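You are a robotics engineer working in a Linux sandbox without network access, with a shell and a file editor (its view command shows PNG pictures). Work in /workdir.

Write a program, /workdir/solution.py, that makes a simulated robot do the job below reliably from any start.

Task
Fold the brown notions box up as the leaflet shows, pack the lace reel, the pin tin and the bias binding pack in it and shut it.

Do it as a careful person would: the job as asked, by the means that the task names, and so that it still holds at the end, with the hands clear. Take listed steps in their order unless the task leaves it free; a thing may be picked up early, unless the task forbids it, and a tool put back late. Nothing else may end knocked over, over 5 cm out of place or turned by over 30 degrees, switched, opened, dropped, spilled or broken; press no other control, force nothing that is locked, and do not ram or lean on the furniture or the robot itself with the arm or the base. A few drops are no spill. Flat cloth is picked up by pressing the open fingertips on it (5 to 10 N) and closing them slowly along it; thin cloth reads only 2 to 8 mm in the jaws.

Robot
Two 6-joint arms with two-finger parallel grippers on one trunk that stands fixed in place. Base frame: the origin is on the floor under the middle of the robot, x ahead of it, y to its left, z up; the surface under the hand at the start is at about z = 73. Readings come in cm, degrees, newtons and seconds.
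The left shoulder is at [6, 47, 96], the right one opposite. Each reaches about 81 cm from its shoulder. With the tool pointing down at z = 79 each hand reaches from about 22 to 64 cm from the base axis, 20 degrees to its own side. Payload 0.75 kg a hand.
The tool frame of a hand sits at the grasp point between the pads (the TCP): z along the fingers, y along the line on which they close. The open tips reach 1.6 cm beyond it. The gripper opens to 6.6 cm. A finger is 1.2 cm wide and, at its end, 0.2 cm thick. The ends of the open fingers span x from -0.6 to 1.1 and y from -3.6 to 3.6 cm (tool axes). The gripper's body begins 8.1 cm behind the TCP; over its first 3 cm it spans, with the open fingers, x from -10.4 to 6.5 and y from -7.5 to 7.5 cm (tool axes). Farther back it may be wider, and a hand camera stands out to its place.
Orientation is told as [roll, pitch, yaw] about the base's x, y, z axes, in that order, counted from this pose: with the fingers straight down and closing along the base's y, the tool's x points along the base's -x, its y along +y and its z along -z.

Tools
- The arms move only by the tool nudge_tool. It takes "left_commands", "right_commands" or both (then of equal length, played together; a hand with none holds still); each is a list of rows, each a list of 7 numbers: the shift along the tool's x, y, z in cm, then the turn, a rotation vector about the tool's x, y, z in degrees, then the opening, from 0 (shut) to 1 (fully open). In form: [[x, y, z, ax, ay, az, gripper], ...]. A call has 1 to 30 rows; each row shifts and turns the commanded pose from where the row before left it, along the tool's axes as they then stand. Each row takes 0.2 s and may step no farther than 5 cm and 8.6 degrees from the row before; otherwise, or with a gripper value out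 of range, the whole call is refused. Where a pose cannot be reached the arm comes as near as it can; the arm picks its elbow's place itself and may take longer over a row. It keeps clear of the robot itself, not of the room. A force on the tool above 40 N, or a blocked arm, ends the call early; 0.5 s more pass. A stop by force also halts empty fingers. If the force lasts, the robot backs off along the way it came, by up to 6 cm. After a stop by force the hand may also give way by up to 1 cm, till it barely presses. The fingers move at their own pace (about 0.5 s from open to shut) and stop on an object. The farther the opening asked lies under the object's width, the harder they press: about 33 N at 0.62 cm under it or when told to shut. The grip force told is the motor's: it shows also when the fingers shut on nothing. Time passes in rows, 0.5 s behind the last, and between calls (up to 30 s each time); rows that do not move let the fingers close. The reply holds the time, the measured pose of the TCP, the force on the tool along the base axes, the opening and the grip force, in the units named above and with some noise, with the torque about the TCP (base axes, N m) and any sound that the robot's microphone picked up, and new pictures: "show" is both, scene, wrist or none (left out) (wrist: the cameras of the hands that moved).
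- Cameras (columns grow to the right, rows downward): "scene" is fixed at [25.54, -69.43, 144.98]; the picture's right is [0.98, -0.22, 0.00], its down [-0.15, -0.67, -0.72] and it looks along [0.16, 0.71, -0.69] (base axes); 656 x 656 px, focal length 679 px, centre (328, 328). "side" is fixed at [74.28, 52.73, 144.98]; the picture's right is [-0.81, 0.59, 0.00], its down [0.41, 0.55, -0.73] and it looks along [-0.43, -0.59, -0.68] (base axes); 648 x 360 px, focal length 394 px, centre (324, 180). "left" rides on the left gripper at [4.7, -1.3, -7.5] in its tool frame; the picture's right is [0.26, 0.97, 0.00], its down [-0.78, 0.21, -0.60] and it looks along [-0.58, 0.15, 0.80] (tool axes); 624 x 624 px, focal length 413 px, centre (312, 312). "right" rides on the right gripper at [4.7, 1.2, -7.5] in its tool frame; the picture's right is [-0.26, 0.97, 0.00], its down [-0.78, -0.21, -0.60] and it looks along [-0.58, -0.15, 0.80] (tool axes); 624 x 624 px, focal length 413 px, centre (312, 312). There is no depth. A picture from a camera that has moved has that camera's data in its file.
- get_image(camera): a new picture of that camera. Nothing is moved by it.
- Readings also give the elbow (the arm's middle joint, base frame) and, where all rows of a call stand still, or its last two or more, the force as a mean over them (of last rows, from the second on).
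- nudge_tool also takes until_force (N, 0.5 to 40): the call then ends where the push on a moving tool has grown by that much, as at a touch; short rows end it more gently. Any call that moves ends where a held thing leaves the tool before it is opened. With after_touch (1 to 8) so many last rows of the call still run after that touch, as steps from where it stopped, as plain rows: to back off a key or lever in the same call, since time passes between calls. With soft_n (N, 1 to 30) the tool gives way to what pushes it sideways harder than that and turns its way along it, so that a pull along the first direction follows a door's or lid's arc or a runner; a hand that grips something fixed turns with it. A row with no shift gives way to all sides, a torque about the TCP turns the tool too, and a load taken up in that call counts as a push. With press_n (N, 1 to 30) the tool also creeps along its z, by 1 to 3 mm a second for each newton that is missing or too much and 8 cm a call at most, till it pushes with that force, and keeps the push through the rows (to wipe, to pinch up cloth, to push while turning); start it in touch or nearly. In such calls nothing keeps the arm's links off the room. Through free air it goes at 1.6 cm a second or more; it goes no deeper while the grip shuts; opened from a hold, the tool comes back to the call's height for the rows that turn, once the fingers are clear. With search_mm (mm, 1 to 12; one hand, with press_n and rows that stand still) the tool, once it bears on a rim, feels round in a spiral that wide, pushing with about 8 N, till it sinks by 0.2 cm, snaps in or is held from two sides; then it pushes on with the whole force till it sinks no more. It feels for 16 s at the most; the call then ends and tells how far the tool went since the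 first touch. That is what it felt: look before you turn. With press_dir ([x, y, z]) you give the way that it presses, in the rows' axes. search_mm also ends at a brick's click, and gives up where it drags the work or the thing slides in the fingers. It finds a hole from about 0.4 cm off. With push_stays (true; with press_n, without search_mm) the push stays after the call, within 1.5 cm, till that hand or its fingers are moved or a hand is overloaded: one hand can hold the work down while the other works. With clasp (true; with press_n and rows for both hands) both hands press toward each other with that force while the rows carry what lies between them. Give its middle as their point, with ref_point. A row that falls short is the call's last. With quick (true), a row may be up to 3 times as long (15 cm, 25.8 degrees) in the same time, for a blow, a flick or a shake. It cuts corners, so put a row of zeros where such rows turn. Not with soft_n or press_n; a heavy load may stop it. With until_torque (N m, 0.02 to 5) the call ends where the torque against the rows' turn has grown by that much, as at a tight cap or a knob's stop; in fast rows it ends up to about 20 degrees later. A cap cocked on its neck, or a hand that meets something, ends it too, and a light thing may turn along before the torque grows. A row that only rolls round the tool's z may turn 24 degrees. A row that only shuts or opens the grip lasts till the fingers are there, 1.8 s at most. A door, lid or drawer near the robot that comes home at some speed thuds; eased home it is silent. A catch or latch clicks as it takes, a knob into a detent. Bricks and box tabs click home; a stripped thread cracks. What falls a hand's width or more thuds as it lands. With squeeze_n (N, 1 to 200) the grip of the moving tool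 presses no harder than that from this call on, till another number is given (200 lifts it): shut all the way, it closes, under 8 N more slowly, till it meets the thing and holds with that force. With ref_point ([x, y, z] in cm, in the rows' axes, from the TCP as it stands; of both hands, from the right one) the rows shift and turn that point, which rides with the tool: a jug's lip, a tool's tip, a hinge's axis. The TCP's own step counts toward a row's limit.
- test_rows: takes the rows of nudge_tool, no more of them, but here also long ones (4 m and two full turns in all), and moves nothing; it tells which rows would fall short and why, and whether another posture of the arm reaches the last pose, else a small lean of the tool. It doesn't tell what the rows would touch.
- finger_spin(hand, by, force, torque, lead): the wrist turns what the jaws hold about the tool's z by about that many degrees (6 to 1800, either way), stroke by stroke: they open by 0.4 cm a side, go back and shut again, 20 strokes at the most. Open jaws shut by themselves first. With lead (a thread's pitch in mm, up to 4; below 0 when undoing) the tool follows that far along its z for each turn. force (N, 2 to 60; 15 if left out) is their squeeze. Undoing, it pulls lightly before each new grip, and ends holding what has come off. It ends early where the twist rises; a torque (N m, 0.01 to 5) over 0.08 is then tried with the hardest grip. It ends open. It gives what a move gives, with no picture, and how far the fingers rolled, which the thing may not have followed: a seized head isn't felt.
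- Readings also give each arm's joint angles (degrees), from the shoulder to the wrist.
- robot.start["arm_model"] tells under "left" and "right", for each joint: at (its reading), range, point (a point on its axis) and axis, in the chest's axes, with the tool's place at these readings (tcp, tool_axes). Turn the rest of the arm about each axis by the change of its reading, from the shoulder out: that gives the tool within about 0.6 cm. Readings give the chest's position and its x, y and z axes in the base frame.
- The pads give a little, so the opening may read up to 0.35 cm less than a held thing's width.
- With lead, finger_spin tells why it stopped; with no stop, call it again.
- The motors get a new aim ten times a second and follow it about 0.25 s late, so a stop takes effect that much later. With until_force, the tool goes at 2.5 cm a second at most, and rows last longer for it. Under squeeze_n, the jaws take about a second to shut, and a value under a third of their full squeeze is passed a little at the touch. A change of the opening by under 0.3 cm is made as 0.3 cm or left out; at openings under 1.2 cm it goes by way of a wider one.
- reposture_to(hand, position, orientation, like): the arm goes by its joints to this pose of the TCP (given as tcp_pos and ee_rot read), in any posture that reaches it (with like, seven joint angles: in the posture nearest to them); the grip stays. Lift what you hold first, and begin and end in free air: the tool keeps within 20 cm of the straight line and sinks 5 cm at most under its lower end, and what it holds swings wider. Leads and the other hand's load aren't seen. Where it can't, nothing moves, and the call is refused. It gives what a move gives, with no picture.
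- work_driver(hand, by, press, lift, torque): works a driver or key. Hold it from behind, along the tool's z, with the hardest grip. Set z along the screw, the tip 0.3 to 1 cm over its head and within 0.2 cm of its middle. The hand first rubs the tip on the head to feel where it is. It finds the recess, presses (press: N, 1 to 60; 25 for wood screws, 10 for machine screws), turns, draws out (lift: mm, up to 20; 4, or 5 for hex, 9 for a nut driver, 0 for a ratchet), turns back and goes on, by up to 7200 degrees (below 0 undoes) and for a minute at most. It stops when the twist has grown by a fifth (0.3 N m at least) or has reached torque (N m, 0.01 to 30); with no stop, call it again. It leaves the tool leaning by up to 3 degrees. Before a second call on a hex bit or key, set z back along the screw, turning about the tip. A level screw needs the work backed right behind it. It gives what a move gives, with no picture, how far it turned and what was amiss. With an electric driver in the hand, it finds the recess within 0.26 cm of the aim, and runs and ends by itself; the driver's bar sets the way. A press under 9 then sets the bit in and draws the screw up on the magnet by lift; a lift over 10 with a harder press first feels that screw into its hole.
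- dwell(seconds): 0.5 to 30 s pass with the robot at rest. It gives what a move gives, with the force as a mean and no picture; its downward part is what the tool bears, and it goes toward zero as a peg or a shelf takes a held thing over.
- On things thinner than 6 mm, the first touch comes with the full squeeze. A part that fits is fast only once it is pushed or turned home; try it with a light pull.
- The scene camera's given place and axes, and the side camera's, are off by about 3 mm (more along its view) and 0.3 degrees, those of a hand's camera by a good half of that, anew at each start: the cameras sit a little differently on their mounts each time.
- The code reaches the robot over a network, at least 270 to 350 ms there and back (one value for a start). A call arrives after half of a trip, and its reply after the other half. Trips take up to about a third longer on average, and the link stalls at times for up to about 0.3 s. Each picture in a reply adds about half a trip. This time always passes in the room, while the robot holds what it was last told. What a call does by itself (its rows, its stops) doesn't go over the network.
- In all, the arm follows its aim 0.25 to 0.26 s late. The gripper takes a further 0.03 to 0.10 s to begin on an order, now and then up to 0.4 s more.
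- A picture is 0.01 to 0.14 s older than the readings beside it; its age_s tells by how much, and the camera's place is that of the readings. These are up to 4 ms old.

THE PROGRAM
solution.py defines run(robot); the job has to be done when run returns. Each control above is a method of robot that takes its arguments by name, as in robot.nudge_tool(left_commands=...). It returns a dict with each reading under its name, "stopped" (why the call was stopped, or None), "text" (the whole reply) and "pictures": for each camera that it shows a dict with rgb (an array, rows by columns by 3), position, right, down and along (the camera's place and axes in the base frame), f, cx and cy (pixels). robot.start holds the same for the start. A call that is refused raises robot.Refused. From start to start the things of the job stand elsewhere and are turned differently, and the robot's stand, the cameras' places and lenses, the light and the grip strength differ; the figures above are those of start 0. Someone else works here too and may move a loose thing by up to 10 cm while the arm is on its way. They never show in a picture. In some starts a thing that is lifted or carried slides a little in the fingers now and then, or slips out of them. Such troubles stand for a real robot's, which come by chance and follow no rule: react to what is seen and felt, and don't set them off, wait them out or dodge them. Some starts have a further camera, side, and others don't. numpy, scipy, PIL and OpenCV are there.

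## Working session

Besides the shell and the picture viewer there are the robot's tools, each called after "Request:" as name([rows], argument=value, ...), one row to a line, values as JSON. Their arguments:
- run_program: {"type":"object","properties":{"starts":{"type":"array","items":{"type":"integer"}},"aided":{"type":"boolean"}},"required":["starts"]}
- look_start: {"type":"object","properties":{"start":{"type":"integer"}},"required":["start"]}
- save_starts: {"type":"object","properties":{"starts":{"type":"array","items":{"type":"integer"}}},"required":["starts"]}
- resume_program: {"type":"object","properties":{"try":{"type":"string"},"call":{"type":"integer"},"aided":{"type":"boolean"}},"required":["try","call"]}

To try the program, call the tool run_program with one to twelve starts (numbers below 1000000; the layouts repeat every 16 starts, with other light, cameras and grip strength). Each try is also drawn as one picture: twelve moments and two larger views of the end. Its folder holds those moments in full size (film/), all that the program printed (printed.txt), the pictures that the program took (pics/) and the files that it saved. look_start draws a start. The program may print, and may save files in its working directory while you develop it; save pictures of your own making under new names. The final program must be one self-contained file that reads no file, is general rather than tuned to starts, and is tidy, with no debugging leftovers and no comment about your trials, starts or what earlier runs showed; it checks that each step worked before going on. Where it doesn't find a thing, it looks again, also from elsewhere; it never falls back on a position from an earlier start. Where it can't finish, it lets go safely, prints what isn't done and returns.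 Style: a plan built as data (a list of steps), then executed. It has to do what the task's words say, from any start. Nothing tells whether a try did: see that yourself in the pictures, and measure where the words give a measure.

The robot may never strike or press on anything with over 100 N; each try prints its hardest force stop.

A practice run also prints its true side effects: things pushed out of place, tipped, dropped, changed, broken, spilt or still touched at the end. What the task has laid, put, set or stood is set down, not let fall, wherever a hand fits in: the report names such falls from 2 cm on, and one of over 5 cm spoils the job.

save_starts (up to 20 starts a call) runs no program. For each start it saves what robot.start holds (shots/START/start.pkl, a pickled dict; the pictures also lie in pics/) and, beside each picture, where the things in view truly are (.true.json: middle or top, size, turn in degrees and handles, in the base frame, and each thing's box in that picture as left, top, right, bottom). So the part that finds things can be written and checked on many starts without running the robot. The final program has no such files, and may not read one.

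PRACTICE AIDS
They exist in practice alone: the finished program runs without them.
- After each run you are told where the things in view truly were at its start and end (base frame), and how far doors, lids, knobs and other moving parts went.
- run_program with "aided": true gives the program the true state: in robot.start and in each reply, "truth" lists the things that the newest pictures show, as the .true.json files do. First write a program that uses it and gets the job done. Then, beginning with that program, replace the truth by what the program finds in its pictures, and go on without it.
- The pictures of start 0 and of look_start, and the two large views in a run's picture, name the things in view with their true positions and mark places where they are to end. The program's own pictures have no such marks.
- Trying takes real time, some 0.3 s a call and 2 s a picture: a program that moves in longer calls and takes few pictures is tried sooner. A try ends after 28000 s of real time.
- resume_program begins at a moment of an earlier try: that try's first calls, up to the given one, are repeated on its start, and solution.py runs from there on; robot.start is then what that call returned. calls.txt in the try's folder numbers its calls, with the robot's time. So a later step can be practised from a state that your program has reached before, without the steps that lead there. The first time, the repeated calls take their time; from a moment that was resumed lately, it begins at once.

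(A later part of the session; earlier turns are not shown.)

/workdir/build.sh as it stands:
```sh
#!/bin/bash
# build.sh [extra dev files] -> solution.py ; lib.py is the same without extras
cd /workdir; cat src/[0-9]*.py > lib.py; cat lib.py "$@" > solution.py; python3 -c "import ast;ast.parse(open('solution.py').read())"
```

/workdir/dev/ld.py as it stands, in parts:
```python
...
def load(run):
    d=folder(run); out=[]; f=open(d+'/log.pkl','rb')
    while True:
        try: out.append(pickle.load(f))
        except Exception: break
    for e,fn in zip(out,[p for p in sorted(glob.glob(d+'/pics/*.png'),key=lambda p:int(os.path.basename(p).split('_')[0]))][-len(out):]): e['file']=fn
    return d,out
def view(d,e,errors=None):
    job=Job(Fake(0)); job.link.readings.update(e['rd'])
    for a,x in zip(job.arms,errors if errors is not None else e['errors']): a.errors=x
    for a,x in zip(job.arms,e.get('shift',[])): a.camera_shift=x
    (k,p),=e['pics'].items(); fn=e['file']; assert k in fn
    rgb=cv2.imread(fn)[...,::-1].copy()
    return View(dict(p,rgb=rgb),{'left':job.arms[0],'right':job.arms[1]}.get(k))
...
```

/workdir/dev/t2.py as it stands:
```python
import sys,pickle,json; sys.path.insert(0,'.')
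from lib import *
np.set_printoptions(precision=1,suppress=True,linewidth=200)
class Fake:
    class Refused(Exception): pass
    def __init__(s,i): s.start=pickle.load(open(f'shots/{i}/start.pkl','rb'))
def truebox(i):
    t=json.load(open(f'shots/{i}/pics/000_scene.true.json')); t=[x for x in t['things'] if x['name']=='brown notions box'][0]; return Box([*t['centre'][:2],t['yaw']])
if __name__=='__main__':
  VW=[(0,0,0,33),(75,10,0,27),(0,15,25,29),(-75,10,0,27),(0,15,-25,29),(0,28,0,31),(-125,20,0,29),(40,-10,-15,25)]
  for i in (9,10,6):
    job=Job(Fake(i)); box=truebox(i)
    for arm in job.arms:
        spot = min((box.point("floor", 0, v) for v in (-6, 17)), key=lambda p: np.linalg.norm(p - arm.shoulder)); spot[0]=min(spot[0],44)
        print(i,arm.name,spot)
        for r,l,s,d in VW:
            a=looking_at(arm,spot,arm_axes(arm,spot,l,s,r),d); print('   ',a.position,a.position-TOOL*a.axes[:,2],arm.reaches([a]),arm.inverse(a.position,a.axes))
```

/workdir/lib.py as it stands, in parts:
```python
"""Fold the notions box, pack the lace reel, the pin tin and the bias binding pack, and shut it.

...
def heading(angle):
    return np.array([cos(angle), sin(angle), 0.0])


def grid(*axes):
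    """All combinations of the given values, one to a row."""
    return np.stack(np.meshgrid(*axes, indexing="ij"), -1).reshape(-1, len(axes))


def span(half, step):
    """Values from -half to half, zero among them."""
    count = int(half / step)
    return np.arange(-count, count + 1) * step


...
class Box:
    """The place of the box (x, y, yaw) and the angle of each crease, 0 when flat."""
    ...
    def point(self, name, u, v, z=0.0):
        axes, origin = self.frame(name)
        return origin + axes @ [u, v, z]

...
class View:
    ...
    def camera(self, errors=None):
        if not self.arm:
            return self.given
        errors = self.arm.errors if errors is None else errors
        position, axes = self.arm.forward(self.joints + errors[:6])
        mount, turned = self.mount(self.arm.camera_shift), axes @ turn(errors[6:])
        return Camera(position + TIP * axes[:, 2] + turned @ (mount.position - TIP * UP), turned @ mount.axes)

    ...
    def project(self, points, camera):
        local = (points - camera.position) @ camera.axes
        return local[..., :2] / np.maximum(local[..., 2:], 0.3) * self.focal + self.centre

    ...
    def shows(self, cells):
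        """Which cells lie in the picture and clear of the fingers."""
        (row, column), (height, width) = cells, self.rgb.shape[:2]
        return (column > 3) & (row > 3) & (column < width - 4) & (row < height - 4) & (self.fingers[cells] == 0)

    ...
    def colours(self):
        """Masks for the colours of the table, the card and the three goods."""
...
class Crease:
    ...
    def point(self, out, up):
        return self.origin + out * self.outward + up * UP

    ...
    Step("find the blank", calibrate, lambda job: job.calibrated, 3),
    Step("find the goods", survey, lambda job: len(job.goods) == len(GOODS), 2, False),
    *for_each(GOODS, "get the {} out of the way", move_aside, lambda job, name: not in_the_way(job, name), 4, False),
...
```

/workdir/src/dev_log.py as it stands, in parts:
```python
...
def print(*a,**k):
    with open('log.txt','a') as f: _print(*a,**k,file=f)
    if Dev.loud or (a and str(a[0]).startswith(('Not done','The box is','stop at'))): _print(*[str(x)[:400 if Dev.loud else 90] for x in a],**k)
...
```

View /workdir/tmp/s.png

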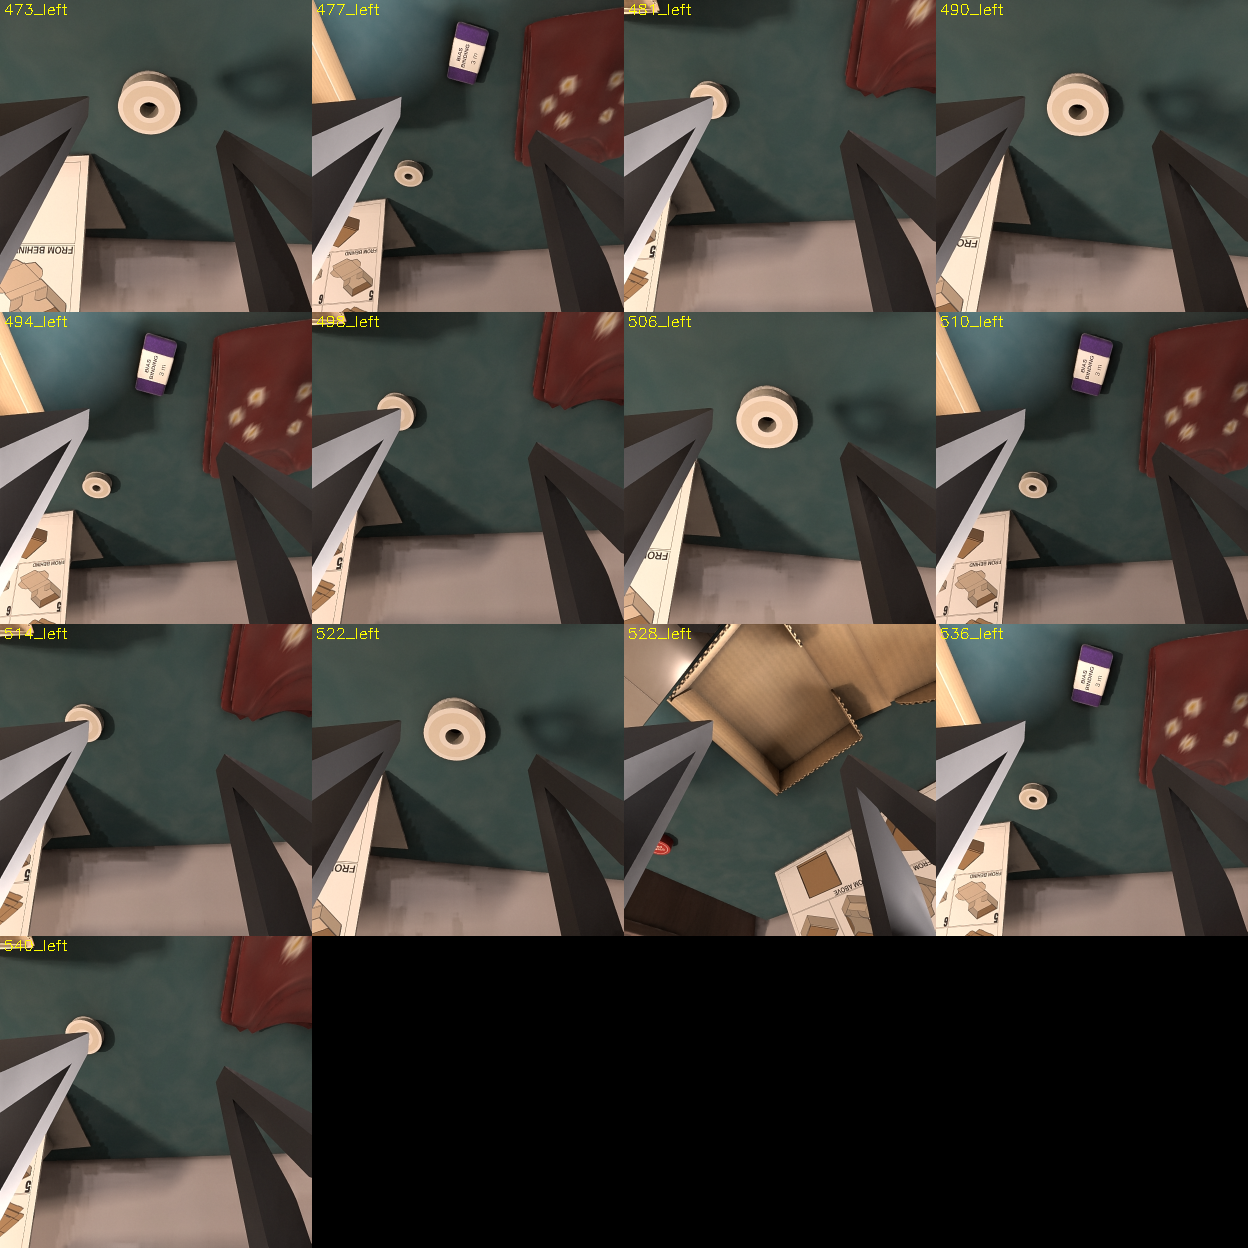

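```bash
cd /workdir; cat src/30_vision.py; cat dev/ld.py; ls dev
```

```text
# ---------------------------------------------------------------------------------- pictures

Camera = namedtuple("Camera", "position axes")
Edges = namedtuple("Edges", "index side pixel normal weight")
DIRECTIONS = 16
FINGER_HULL = [(x, y, TIP - depth) for depth, low, high, back in ((0, -0.5, 0.85, 0.3), (6.7, -2.9, 2.9, 3.0))
               for x in (low, high) for y in (-0.1, back)]


class View:
    """A picture with its camera. For a hand camera the pose follows the arm's calibration."""

    def __init__(self, picture, arm=None):
        self.rgb = np.asarray(picture["rgb"])
        self.focal = picture["f"]
        self.centre = np.array([picture["cx"], picture["cy"]]) - 0.5
        axes = np.column_stack([picture["right"], picture["down"], picture["along"]])
        self.given = Camera(np.array(picture["position"], float), Rotation.from_matrix(axes).as_matrix())
        self.arm = arm
        if arm:
            self.joints, self.width = arm.joints(), arm.width
            self.tool = arm.forward(self.joints)

    def mount(self, shift):
        """A hand camera in the tool's frame."""
        position, axes = self.tool
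        return Camera(axes.T @ (self.given.position - position) + shift, axes.T @ self.given.axes)

    def camera(self, errors=None):
        if not self.arm:
            return self.given
        errors = self.arm.errors if errors is None else errors
        position, axes = self.arm.forward(self.joints + errors[:6])
        mount, turned = self.mount(self.arm.camera_shift), axes @ turn(errors[6:])
        return Camera(position + TIP * axes[:, 2] + turned @ (mount.position - TIP * UP), turned @ mount.axes)

    @cached_property
    def fingers(self):
        """The part of the picture that the hand's own fingers cover."""
        mask = np.zeros(self.rgb.shape[:2], np.uint8)
        for side in (-1, 1) if self.arm else ():
            corners = (np.array(FINGER_HULL) + [0, self.width / 2, 0]) * [1, side, 1]
            pixels = self.project(corners, self.mount(self.arm.camera_shift))
            cv2.fillConvexPoly(mask, cv2.convexHull(np.int32(pixels)), 1)
        return cv2.dilate(mask, np.ones((9, 9), np.uint8))

    def project(self, points, camera):
        local = (points - camera.position) @ camera.axes
        return local[..., :2] / np.maximum(local[..., 2:], 0.3) * self.focal + self.centre

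    def cells(self, pixels):
        """The rows and columns of pixels."""
        height, width = self.rgb.shape[:2]
        column = np.clip(np.rint(pixels[..., 0]), 0, width - 1).astype(int)
        row = np.clip(np.rint(pixels[..., 1]), 0, height - 1).astype(int)
        return row, column

    def shows(self, cells):
        """Which cells lie in the picture and clear of the fingers."""
        (row, column), (height, width) = cells, self.rgb.shape[:2]
        return (column > 3) & (row > 3) & (column < width - 4) & (row < height - 4) & (self.fingers[cells] == 0)

    @cached_property
    def colours(self):
        """Masks for the colours of the table, the card and the three goods."""
        r, g, b = np.moveaxis(cv2.GaussianBlur(self.rgb.astype(np.float32), (0, 0), 1.0), 2, 0)
        table = (g - r > 0.06 * (g + r) + 1) & (g > 0.72 * b)
        glare = np.minimum(np.minimum(r, g), b) > 215
        return {"table": table,
                "card": ((r - b > 0.05 * (r + b) + 2) & (g > 0.62 * r) & (g > b)) | (glare & ~table),
                "red": (r > 1.35 * g + 8) & (r > 1.2 * b) & (b > 0.75 * g),
                "purple": (b > 1.2 * g + 6) & (r > 1.03 * g),
                "pale": ~table & (np.minimum(np.minimum(r, g), b) > 0.7 * np.maximum(r, b)) & (r > 85)}

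    @cached_property
    def contours(self):
        """Edge pixels with their normals, each once for either sense."""
        image = cv2.GaussianBlur(np.sqrt(self.rgb.astype(np.float32)) * 16, (0, 0), 1.1)
        dx, dy = cv2.Sobel(image, cv2.CV_32F, 1, 0), cv2.Sobel(image, cv2.CV_32F, 0, 1)
        strongest = np.argmax(dx * dx + dy * dy, 2)[..., None]
        dx, dy = (np.take_along_axis(d, strongest, 2)[..., 0] for d in (dx, dy))
        found = cv2.Canny(dx.astype(np.int16), dy.astype(np.int16), 18, 36, L2gradient=True)
        row, column = np.nonzero(found)
        normal = np.c_[dx[row, column], dy[row, column]]
        normal /= np.linalg.norm(normal, axis=1)[:, None]
        return np.tile(np.c_[column, row], (2, 1)).astype(float), np.vstack([normal, -normal])

    def outlines(self, mask):
        """The edges that have the given mask on their inner side."""
        pixel, normal = self.contours
        keep = mask[self.cells(pixel - 3 * normal)] & self.shows(self.cells(pixel))
        return Outlines(pixel[keep], normal[keep], mask.shape)

    @cached_property
    def card(self):
        return self.outlines(self.colours["card"])

    @cached_property
    def things(self):
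        return self.outlines(~self.colours["table"])

    @cached_property
    def dark(self):
        """The edges that are darker on their inner side."""
        (pixel, normal), light = self.contours, cv2.GaussianBlur(self.rgb, (0, 0), 1.0).max(2).astype(int)
        keep = light[self.cells(pixel - 3 * normal)] + 8 < light[self.cells(pixel + 3 * normal)]
        return Outlines(pixel[keep], normal[keep], light.shape)

    def sample(self, colour, points):
        """Which points in the room show this colour, and which of them are in view at all."""
        cells = self.cells(self.project(points, self.camera()))
        shown = self.shows(cells)
        return self.colours[colour][cells] & shown, shown


class Outlines:
    """Directed edges of a picture, ready to be searched."""

    def __init__(self, pixel, normal, shape):
        self.pixel, self.normal, self.shape = pixel, normal, shape

    @staticmethod
    def direction(normal):
        return atan(normal[..., 1], normal[..., 0]) * DIRECTIONS / 360

    @cached_property
    def distances(self):
        """For each direction, how far every pixel is from an edge that faces this way."""
        maps = []
        for number in range(DIRECTIONS):
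            near = np.abs(wrap((self.direction(self.normal) - number) * 360 / DIRECTIONS)) < 22
            blank = np.ones(self.shape, np.uint8)
            blank[tuple(self.pixel[near].astype(int).T[::-1])] = 0
            maps.append(cv2.distanceTransform(blank, cv2.DIST_L2, 3).clip(0, 250).astype(np.uint8))
        return np.array(maps)

    def distance(self, cells, normal):
        return self.distances[(np.rint(self.direction(normal)).astype(int) % DIRECTIONS, *cells)].astype(np.float32)

    def nearest(self, pixel, normal, gate):
        """The edge pixels that match the given ones, and which of those have a match."""
        if not len(self.pixel) or not len(pixel):
            return pixel, np.zeros(len(pixel), bool)
        scale = 2 * gate
        tree = cKDTree(np.c_[self.pixel, scale * self.normal])
        distance, index = tree.query(np.c_[pixel, scale * normal], distance_upper_bound=1.2 * gate)
        return self.pixel[np.minimum(index, len(self.pixel) - 1)], np.isfinite(distance)


# ---------------------------------------------------------------------------------- seeing the box

def panel_frames(box):
    frames = [box.frame(name) for name in PANELS]
    return np.array([axes for axes, _ in frames]), np.array([origin for _, origin in frames])


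def edge_points(box, index, side):
    """Where edge samples are in the room, on the panel's inner (side 1) or outer (side -1) face."""
    axes, origin = (part[EDGE_PANEL[index]] for part in panel_frames(box))
    return origin + np.einsum("nij,nj->ni", axes, EDGE_POINT[index] + SKIN * side[:, None] * UP)


def hidden(box, points, owner, eye):
    """Which points lie behind another panel, seen from the eye."""
    covered = np.zeros(len(points), bool)
    for number, (name, panel) in enumerate(PANELS.items()):
        axes, origin = box.frame(name)
        start, ends = (eye - origin) @ axes, (points - origin) @ axes
        through = np.nonzero((ends[:, 2] * np.sign(start[2]) < -0.05) & (owner != number) & ~covered)[0]
        hit = start[:2] + (ends[through, :2] - start[:2]) * (start[2] / (start[2] - ends[through, 2:]))
        sides = np.roll(panel.outline, -1, 0) - panel.outline
        offset = hit[:, None] - panel.outline
        covered[through] = (sides[:, 0] * offset[..., 1] - sides[:, 1] * offset[..., 0] > 0).all(1)
    return covered


def box_edges(box, view, camera, crop=True):
    """The edges of the box that a view should show."""
    folded = np.array([abs(angle) > 40 for angle in box.angles.values()])
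    index = np.nonzero((EDGE_CREASE == 0) | folded[EDGE_CREASE])[0]
    axes = panel_frames(box)[0][EDGE_PANEL[index]]
    face, outward = axes[:, :, 2], np.einsum("nij,nj->ni", axes, EDGE_NORMAL[index])
    sight = camera.position - edge_points(box, index, np.zeros(len(index)))
    sight /= np.linalg.norm(sight, axis=1)[:, None]
    facing, free = (sight * face).sum(1), EDGE_CREASE[index] == 0
    side = np.where(facing > 0, 1.0, -1.0)
    rim = free & ((sight * outward).sum(1) > 0.45)
    index, side, face, outward = (np.concatenate([a, b[rim]]) for a, b in (
        (index, index), (side, -side), (face, face), (outward, outward)))
    weight = np.r_[np.where(free & ~rim, 1.0, 0.4), np.ones(rim.sum())]
    points = edge_points(box, index, side)
    pixel = view.project(points, camera)
    tangent = view.project(points + 0.05 * np.cross(face, outward), camera) - pixel
    length = np.linalg.norm(tangent, axis=1) + 1e-9
    away = view.project(points + 0.05 * (outward + 0.3 * side[:, None] * face), camera) - pixel
    away[:len(rim)] = (view.project(points + 0.05 * outward, camera) - pixel)[:len(rim)]
    normal = tangent[:, ::-1] * [1, -1] / length[:, None]
    normal *= np.where((normal * away).sum(1) < 0, -1, 1)[:, None]
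    keep = ~hidden(box, points, EDGE_PANEL[index], camera.position)
    if crop:
        keep &= view.shows(view.cells(pixel)) & (length > 0.06)
    return Edges(index[keep], side[keep], pixel[keep], normal[keep], weight[keep])


def agreement(view, pixel, normal, weight, blur):
    """How well model edges lie on the card's edges in a view: the gain and the weight that counted."""
    cells, inner = view.cells(pixel), view.cells(pixel - 4 * normal)
    counted = weight * view.shows(cells) * (view.colours["card"][inner] | view.colours["table"][inner])
    return (counted * np.exp(-0.5 * (view.card.distance(cells, normal) / blur) ** 2)).sum(-1), counted.sum(-1)


def box_agreement(box, views, names=NAMES, blur=2.5):
    total = np.zeros(2)
    for view in views:
        edges = box_edges(box, view, view.camera())
        chosen = np.isin(EDGE_PANEL[edges.index], [NAMES.index(name) for name in names])
        total += agreement(view, edges.pixel[chosen], edges.normal[chosen], edges.weight[chosen], blur)
    return total


def search_place(box, views, places, blur):
    """The best of many places for the box as it is folded. The blur is in cm."""
    score = np.zeros(len(places))
    for view in views:
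        camera = view.camera()
        edges = box_edges(box, view, camera, crop=False)
        chosen = np.nonzero(edges.weight == 1)[0]
        chosen = chosen[::len(chosen) // 110 + 1]
        index, side = edges.index[chosen], edges.side[chosen]
        home = box.moved((0, 0, 0))
        points = edge_points(home, index, side)
        outward = np.einsum("nij,nj->ni", panel_frames(home)[0][EDGE_PANEL[index]], EDGE_NORMAL[index])
        tangent = np.cross(panel_frames(home)[0][EDGE_PANEL[index], :, 2] * side[:, None], outward)
        scale = view.focal / np.linalg.norm(box.point("floor", 0, 0) - camera.position)
        for yaw in np.unique(places[:, 2]):
            rows = np.nonzero(places[:, 2] == yaw)[0]
            spot = points @ turn(UP * yaw).T + (places[rows] * [1, 1, 0])[:, None]
            pixel = view.project(spot, camera)
            step = view.project(spot + 0.05 * tangent @ turn(UP * yaw).T, camera) - pixel
            normal = step[..., ::-1] * [-1, 1] / (np.linalg.norm(step, axis=-1, keepdims=True) + 1e-9)
            gain, counted = agreement(view, pixel, normal, 1.0, blur * scale)
            score[rows] += gain - 0.4 * counted
    return box.moved(places[np.argmax(score)])


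def register(views, state, spread, gates, first=0.0):
    """Fit parameters so that the box's edges meet those of the views.

    state maps the parameters to the box and the views' cameras; spread says how far from zero each
    is expected to be. The gates are the pixel distances within which edges are paired, round by round.
    """
    values = np.zeros(len(spread)) + first
    for gate in gates:
        box, cameras = state(values)
        pairs = []
        for view, camera in zip(views, cameras):
            edges = box_edges(box, view, camera)
            target, paired = view.card.nearest(edges.pixel, edges.normal, gate)
            pairs.append(Edges(*(part[paired] for part in edges._replace(pixel=target))))

        def misfit(trial):
            box, cameras = state(trial)
            return np.concatenate([
                ((view.project(edge_points(box, pair.index, pair.side), camera) - pair.pixel) * pair.normal).sum(1)
                for view, camera, pair in zip(views, cameras, pairs)])

        error = misfit(values)
        slope = np.array([misfit(values + 0.01 * step) - error for step in np.diag(spread)]).T / 0.01
        weight = np.concatenate([pair.weight for pair in pairs]) / (1 + (3 * error / gate) ** 2) / (1 + gate)
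        curvature = slope.T @ (weight[:, None] * slope) + np.eye(len(spread))
        values -= spread * np.linalg.solve(curvature, slope.T @ (weight * error) + values / spread)
    return values


def search_angle(box, views, name, low, high):
    """The box with the angle of one crease that suits the views best."""
    def score(angle):
        gain, counted = box_agreement(box.bent({name: angle}), views, blur=4.0)
        return gain - 0.4 * counted - 0.02 * abs(angle - box[name])

    return box.bent({name: max(np.arange(low, high + 1, 3.0), key=score)})


def fit_box(box, views, shift=0.5, bend=1.5, loose=(), gates=(14, 10, 7, 5, 4, 3, 3)):
    """Refine the place of the box and its angles; the loose creases may change more than the rest."""
    cameras = [view.camera() for view in views]
    names = [name for name in NAMES[1:] if name in loose or box[name]] if bend else []

    def state(values):
        return Box(box.place + values[:3], box.angles | {
            name: box[name] + value for name, value in zip(names, values[3:])}), cameras

    spread = np.r_[shift, shift, 3 * shift, [8.0 if name in loose else bend for name in names]]
    return state(register(views, state, spread, gates))[0]


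def find_blank(views):
    """Search the whole table for the flat blank."""
    places = grid(np.arange(28, 60, 1.5), np.arange(-30, 30, 1.5), np.arange(-90, 270, 6.0))
    box = search_place(Box((42, 0, 0)), views, places, 1.3)
    return fit_box(box, views, shift=2.0)
import sys,pickle,json,glob,os,time; sys.path.insert(0,'.'); sys.path.insert(0,'dev')
from lib import *
from t1 import draw,sheet
from t2 import Fake
np.set_printoptions(precision=2,suppress=True,linewidth=220)
def folder(run):
    return run if os.path.isdir(run) else sorted(glob.glob(f'runs/{int(run.split("_")[0]):03d}_start'+(run.split('_')[1] if '_' in run else '*')))[0]
def load(run):
    d=folder(run); out=[]; f=open(d+'/log.pkl','rb')
    while True:
        try: out.append(pickle.load(f))
        except Exception: break
    for e,fn in zip(out,[p for p in sorted(glob.glob(d+'/pics/*.png'),key=lambda p:int(os.path.basename(p).split('_')[0]))][-len(out):]): e['file']=fn
    return d,out
def view(d,e,errors=None):
    job=Job(Fake(0)); job.link.readings.update(e['rd'])
    for a,x in zip(job.arms,errors if errors is not None else e['errors']): a.errors=x
    for a,x in zip(job.arms,e.get('shift',[])): a.camera_shift=x
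    (k,p),=e['pics'].items(); fn=e['file']; assert k in fn
    rgb=cv2.imread(fn)[...,::-1].copy()
    return View(dict(p,rgb=rgb),{'left':job.arms[0],'right':job.arms[1]}.get(k))
def tbox(e,base=None):
    t=e['truth']; return {k:t[k]['now'] for k in PANELS if k in t and 'now' in t[k]}
an1.py
an2.py
an3.py
an4.py
back.py
base.py
bench.py
box.py
dry.py
e1.py
e10.py
e11.py
e12.py
e13.py
e14.py
e15.py
e16.py
e17.py
e18.py
e19.py
e2.py
e20.py
e21.py
e22.py
e23.py
e24.py
e25.py
e26.py
e27.py
e28.py
e29.py
e3.py
e30.py
e31.py
e32.py
e33.py
e34.py
e35.py
e36.py
e37.py
e38.py
e39.py
e4.py
e40.py
e41.py
e42.py
e5.py
e6.py
e7.py
e8.py
e9.py
ed.py
fit0.py
fitlib.py
h1.py
hand.py
kin.py
last4.py
ld.py
mot.py
ops.py
ov.py
r1.py
t1.py
t2.py
tr.sh
tries.py
```

```bash
cd /workdir; cat > dev/col.py <<'E'
from ld import *
for d in sorted(glob.glob('runs/128_*')+glob.glob('runs/121_*')+glob.glob('runs/11[23]_*')):
    d,L=load(d); R={'table':[],'box':[]}
    for e in L:
        t=e['truth'].get('lace reel')
        if not t or list(e['pics'])[0] not in('left','right') or not e['tag'].startswith(('find the goods','get','pack','shut')): continue
        v=view(d,e); c=np.array(t['centre']); c=c+[0,0,0.9]
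        ring=np.array([c+1.6*heading(a) for a in range(0,360,20)])
        cells=v.cells(v.project(ring,v.camera())); ok=v.shows(cells)
        if ok.sum()<14 or np.linalg.norm(v.camera().position-c)>40: continue
        px=np.median(v.rgb[cells][ok].astype(float),0)
        tb=np.median(v.rgb[v.colours['table']&(v.fingers==0)].astype(float),0)
        if c[2]>74.95:
            b=Box(*e['box']); pts=np.array([b.point('floor',u,w,0.15) for u,w in grid(span(8,.5),span(6,.5))]); cc=v.cells(v.project(pts,v.camera())); m=v.shows(cc)&v.colours['card'][cc]
            fl=v.rgb[cc][m].astype(float); q=np.percentile(fl[:,2]/fl[:,0],[10,50,70])
            R['box'].append([px[2]/px[0],px[0],*q])
        else: R['table'].append([px[2]/px[0],px[0],tb[2]/tb[0],tb[1]/tb[0]])
    T,B=np.array(R['table']),np.array(R['box'])
    print(d[5:],'T',len(T),T.min(0)[:2] if len(T) else '',np.median(T,0) if len(T) else '','B',len(B),B.min(0)[:2] if len(B) else '',np.median(B,0) if len(B) else '', (B[:,0]-B[:,3]).min().round(2) if len(B) else '')
E
./build.sh; time python3 dev/col.py
```

```text
112_start0 T 5 [  0.85 203.5 ] [  0.86 218.     1.35   1.33] B 5 [  0.6 111.5] [  0.9  147.     0.56   0.62   0.64] -0.02
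112_start10 T 1 [  0.78 183.5 ] [  0.78 183.5    1.27   1.27] B 0   
112_start11 T 3 [  1. 235.] [  1.04 245.     1.74   1.51] B 5 [  0.71 195.5 ] [  1.   240.5    0.62   0.73   0.76] 0.02
112_start12 T 0   B 0   
112_start13 T 2 [  1.  254.5] [  1.   254.75   1.59   1.4 ] B 5 [  0.67 165.  ] [  0.96 220.5    0.52   0.7    0.76] 0.03
112_start2 T 5 [  0.92 217.5 ] [  0.94 227.     1.45   1.35] B 5 [ 0.68 95.  ] [  0.9  155.5    0.57   0.64   0.67] 0.03
112_start3 T 2 [  1. 240.] [  1.01 247.5    1.68   1.49] B 0   
112_start8 T 1 [  0.93 247.  ] [  0.93 247.     1.27   1.29] B 0   
113_start1 T 2 [  1.01 251.  ] [  1.01 252.     1.69   1.51] B 5 [  0.75 244.  ] [  1.   255.     0.65   0.75   0.78] 0.02
113_start10 T 2 [  0.78 184.  ] [  0.79 218.25   1.26   1.28] B 5 [  0.76 164.5 ] [  0.82 183.     0.51   0.6    0.62] 0.2
113_start12 T 2 [  1.02 192.  ] [  1.02 205.     1.68   1.47] B 5 [  0.73 205.  ] [  0.99 225.5    0.65   0.76   0.78] 0.01
113_start3 T 3 [  1. 240.] [  1.02 245.     1.68   1.49] B 5 [  0.73 184.5 ] [  1.   247.     0.63   0.75   0.77] 0.02
113_start4 T 2 [  1. 254.] [  1.   254.5    1.44   1.37] B 5 [  0.63 227.  ] [  0.96 248.     0.57   0.67   0.69] 0.0
113_start5 T 5 [  0.84 180.  ] [  0.87 188.5    1.44   1.42] B 5 [  0.7 147. ] [  1.   167.     0.59   0.74   0.78] 0.0
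113_start6 T 4 [  0.85 224.  ] [  0.86 225.     1.33   1.36] B 5 [  0.57 108.  ] [  0.83 147.5    0.53   0.58   0.61] -0.01
113_start8 T 3 [  0.94 248.  ] [  0.97 253.5    1.36   1.3 ] B 7 [  0.64 129.  ] [  0.89 168.5    0.51   0.59   0.65] 0.03
121_start14 T 4 [  1.  254.5] [  1.   255.     1.58   1.4 ] B 5 [  0.74 244.5 ] [  1.   255.     0.57   0.74   0.8 ] 0.02
121_start15 T 7 [  1.  217.5] [  1.01 230.     1.71   1.47] B 5 [  0.74 226.  ] [  0.99 237.     0.62   0.77   0.79] 0.0
121_start22 T 6 [  0.94 190.  ] [  0.94 193.75   1.59   1.41] B 5 [  0.83 177.5 ] [  0.94 203.     0.68   0.76   0.79] 0.04
121_start26 T 1 [  1.03 164.5 ] [  1.03 164.5    1.72   1.53] B 0   
121_start32 T 5 [  1.01 224.  ] [  1.04 242.     1.51   1.36] B 5 [  0.67 211.  ] [  0.98 234.     0.52   0.69   0.74] 0.01
121_start43 T 3 [  1. 255.] [  1.   255.     1.47   1.38] B 11 [  0.69 198.  ] [  0.91 228.5    0.58   0.67   0.7 ] 0.01
121_start7 T 2 [  1.01 253.  ] [  1.01 253.     1.74   1.5 ] B 7 [  0.71 250.5 ] [  1.   255.     0.61   0.74   0.76] 0.0
121_start9 T 4 [  1.02 235.  ] [  1.03 240.     1.69   1.48] B 5 [  0.79 219.  ] [  1.   239.     0.69   0.8    0.82] 0.01
128_start48 T 5 [  0.92 218.  ] [  0.93 250.5    1.48   1.39] B 5 [  0.67 119.5 ] [  0.96 127.5    0.63   0.68   0.69] -0.01
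128_start49 T 2 [  1.  254.5] [  1.   254.75   1.51   1.38] B 5 [  0.78 246.  ] [  1.   254.5    0.57   0.73   0.77] 0.05
128_start50 T 5 [  0.85 230.5 ] [  0.9  246.     1.34   1.36] B 5 [  0.63 146.5 ] [  0.88 205.     0.54   0.62   0.66] 0.01
128_start51 T 7 [  1. 234.] [  1.   240.     1.61   1.44] B 5 [  0.72 227.5 ] [  0.99 244.     0.6    0.73   0.76] 0.01
128_start52 T 2 [  0.96 254.  ] [  0.96 254.5    1.51   1.41] B 5 [  0.71 226.  ] [  0.98 241.     0.63   0.71   0.72] 0.0
128_start53 T 5 [  0.85 174.  ] [  0.95 201.5    1.57   1.45] B 5 [  0.63 162.5 ] [  0.9  176.5    0.54   0.67   0.69] 0.01
128_start54 T 5 [  0.93 195.  ] [  0.93 199.     1.52   1.4 ] B 5 [  0.71 120.  ] [  0.9  129.     0.61   0.65   0.67] -0.01
128_start56 T 3 [  0.88 221.  ] [  0.88 221.     1.42   1.34] B 5 [  0.62 123.5 ] [  0.86 134.5    0.53   0.63   0.65] 0.01
128_start60 T 13 [  0.69 224.5 ] [  0.69 242.     1.09   1.18] B 5 [  0.75 210.5 ] [  0.8  248.5    0.58   0.7    0.74] 0.03
128_start61 T 2 [  1. 255.] [  1.   255.     1.64   1.45] B 5 [  0.58 104.  ] [  0.87 154.5    0.57   0.62   0.65] -0.01
real	0m12.829s
user	0m11.456s
sys	0m0.511s
```

```bash
cd /workdir; wc -l src/*.py solution.py; ls runs | tail -12
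```

```text
    79 src/00_head.py
   360 src/10_arm.py
   132 src/20_box.py
   303 src/30_vision.py
    64 src/35_calib.py
   102 src/37_goods.py
   200 src/50_job.py
   164 src/60_goods.py
   300 src/70_front.py
   259 src/72_wall.py
   133 src/80_lid.py
   194 src/85_shut.py
    86 src/90_plan.py
    82 src/dev_log.py
  2376 solution.py
  4834 total
126_start43
127_start26
128_start48
128_start49
128_start50
128_start51
128_start52
128_start53
128_start54
128_start56
128_start60
128_start61
```

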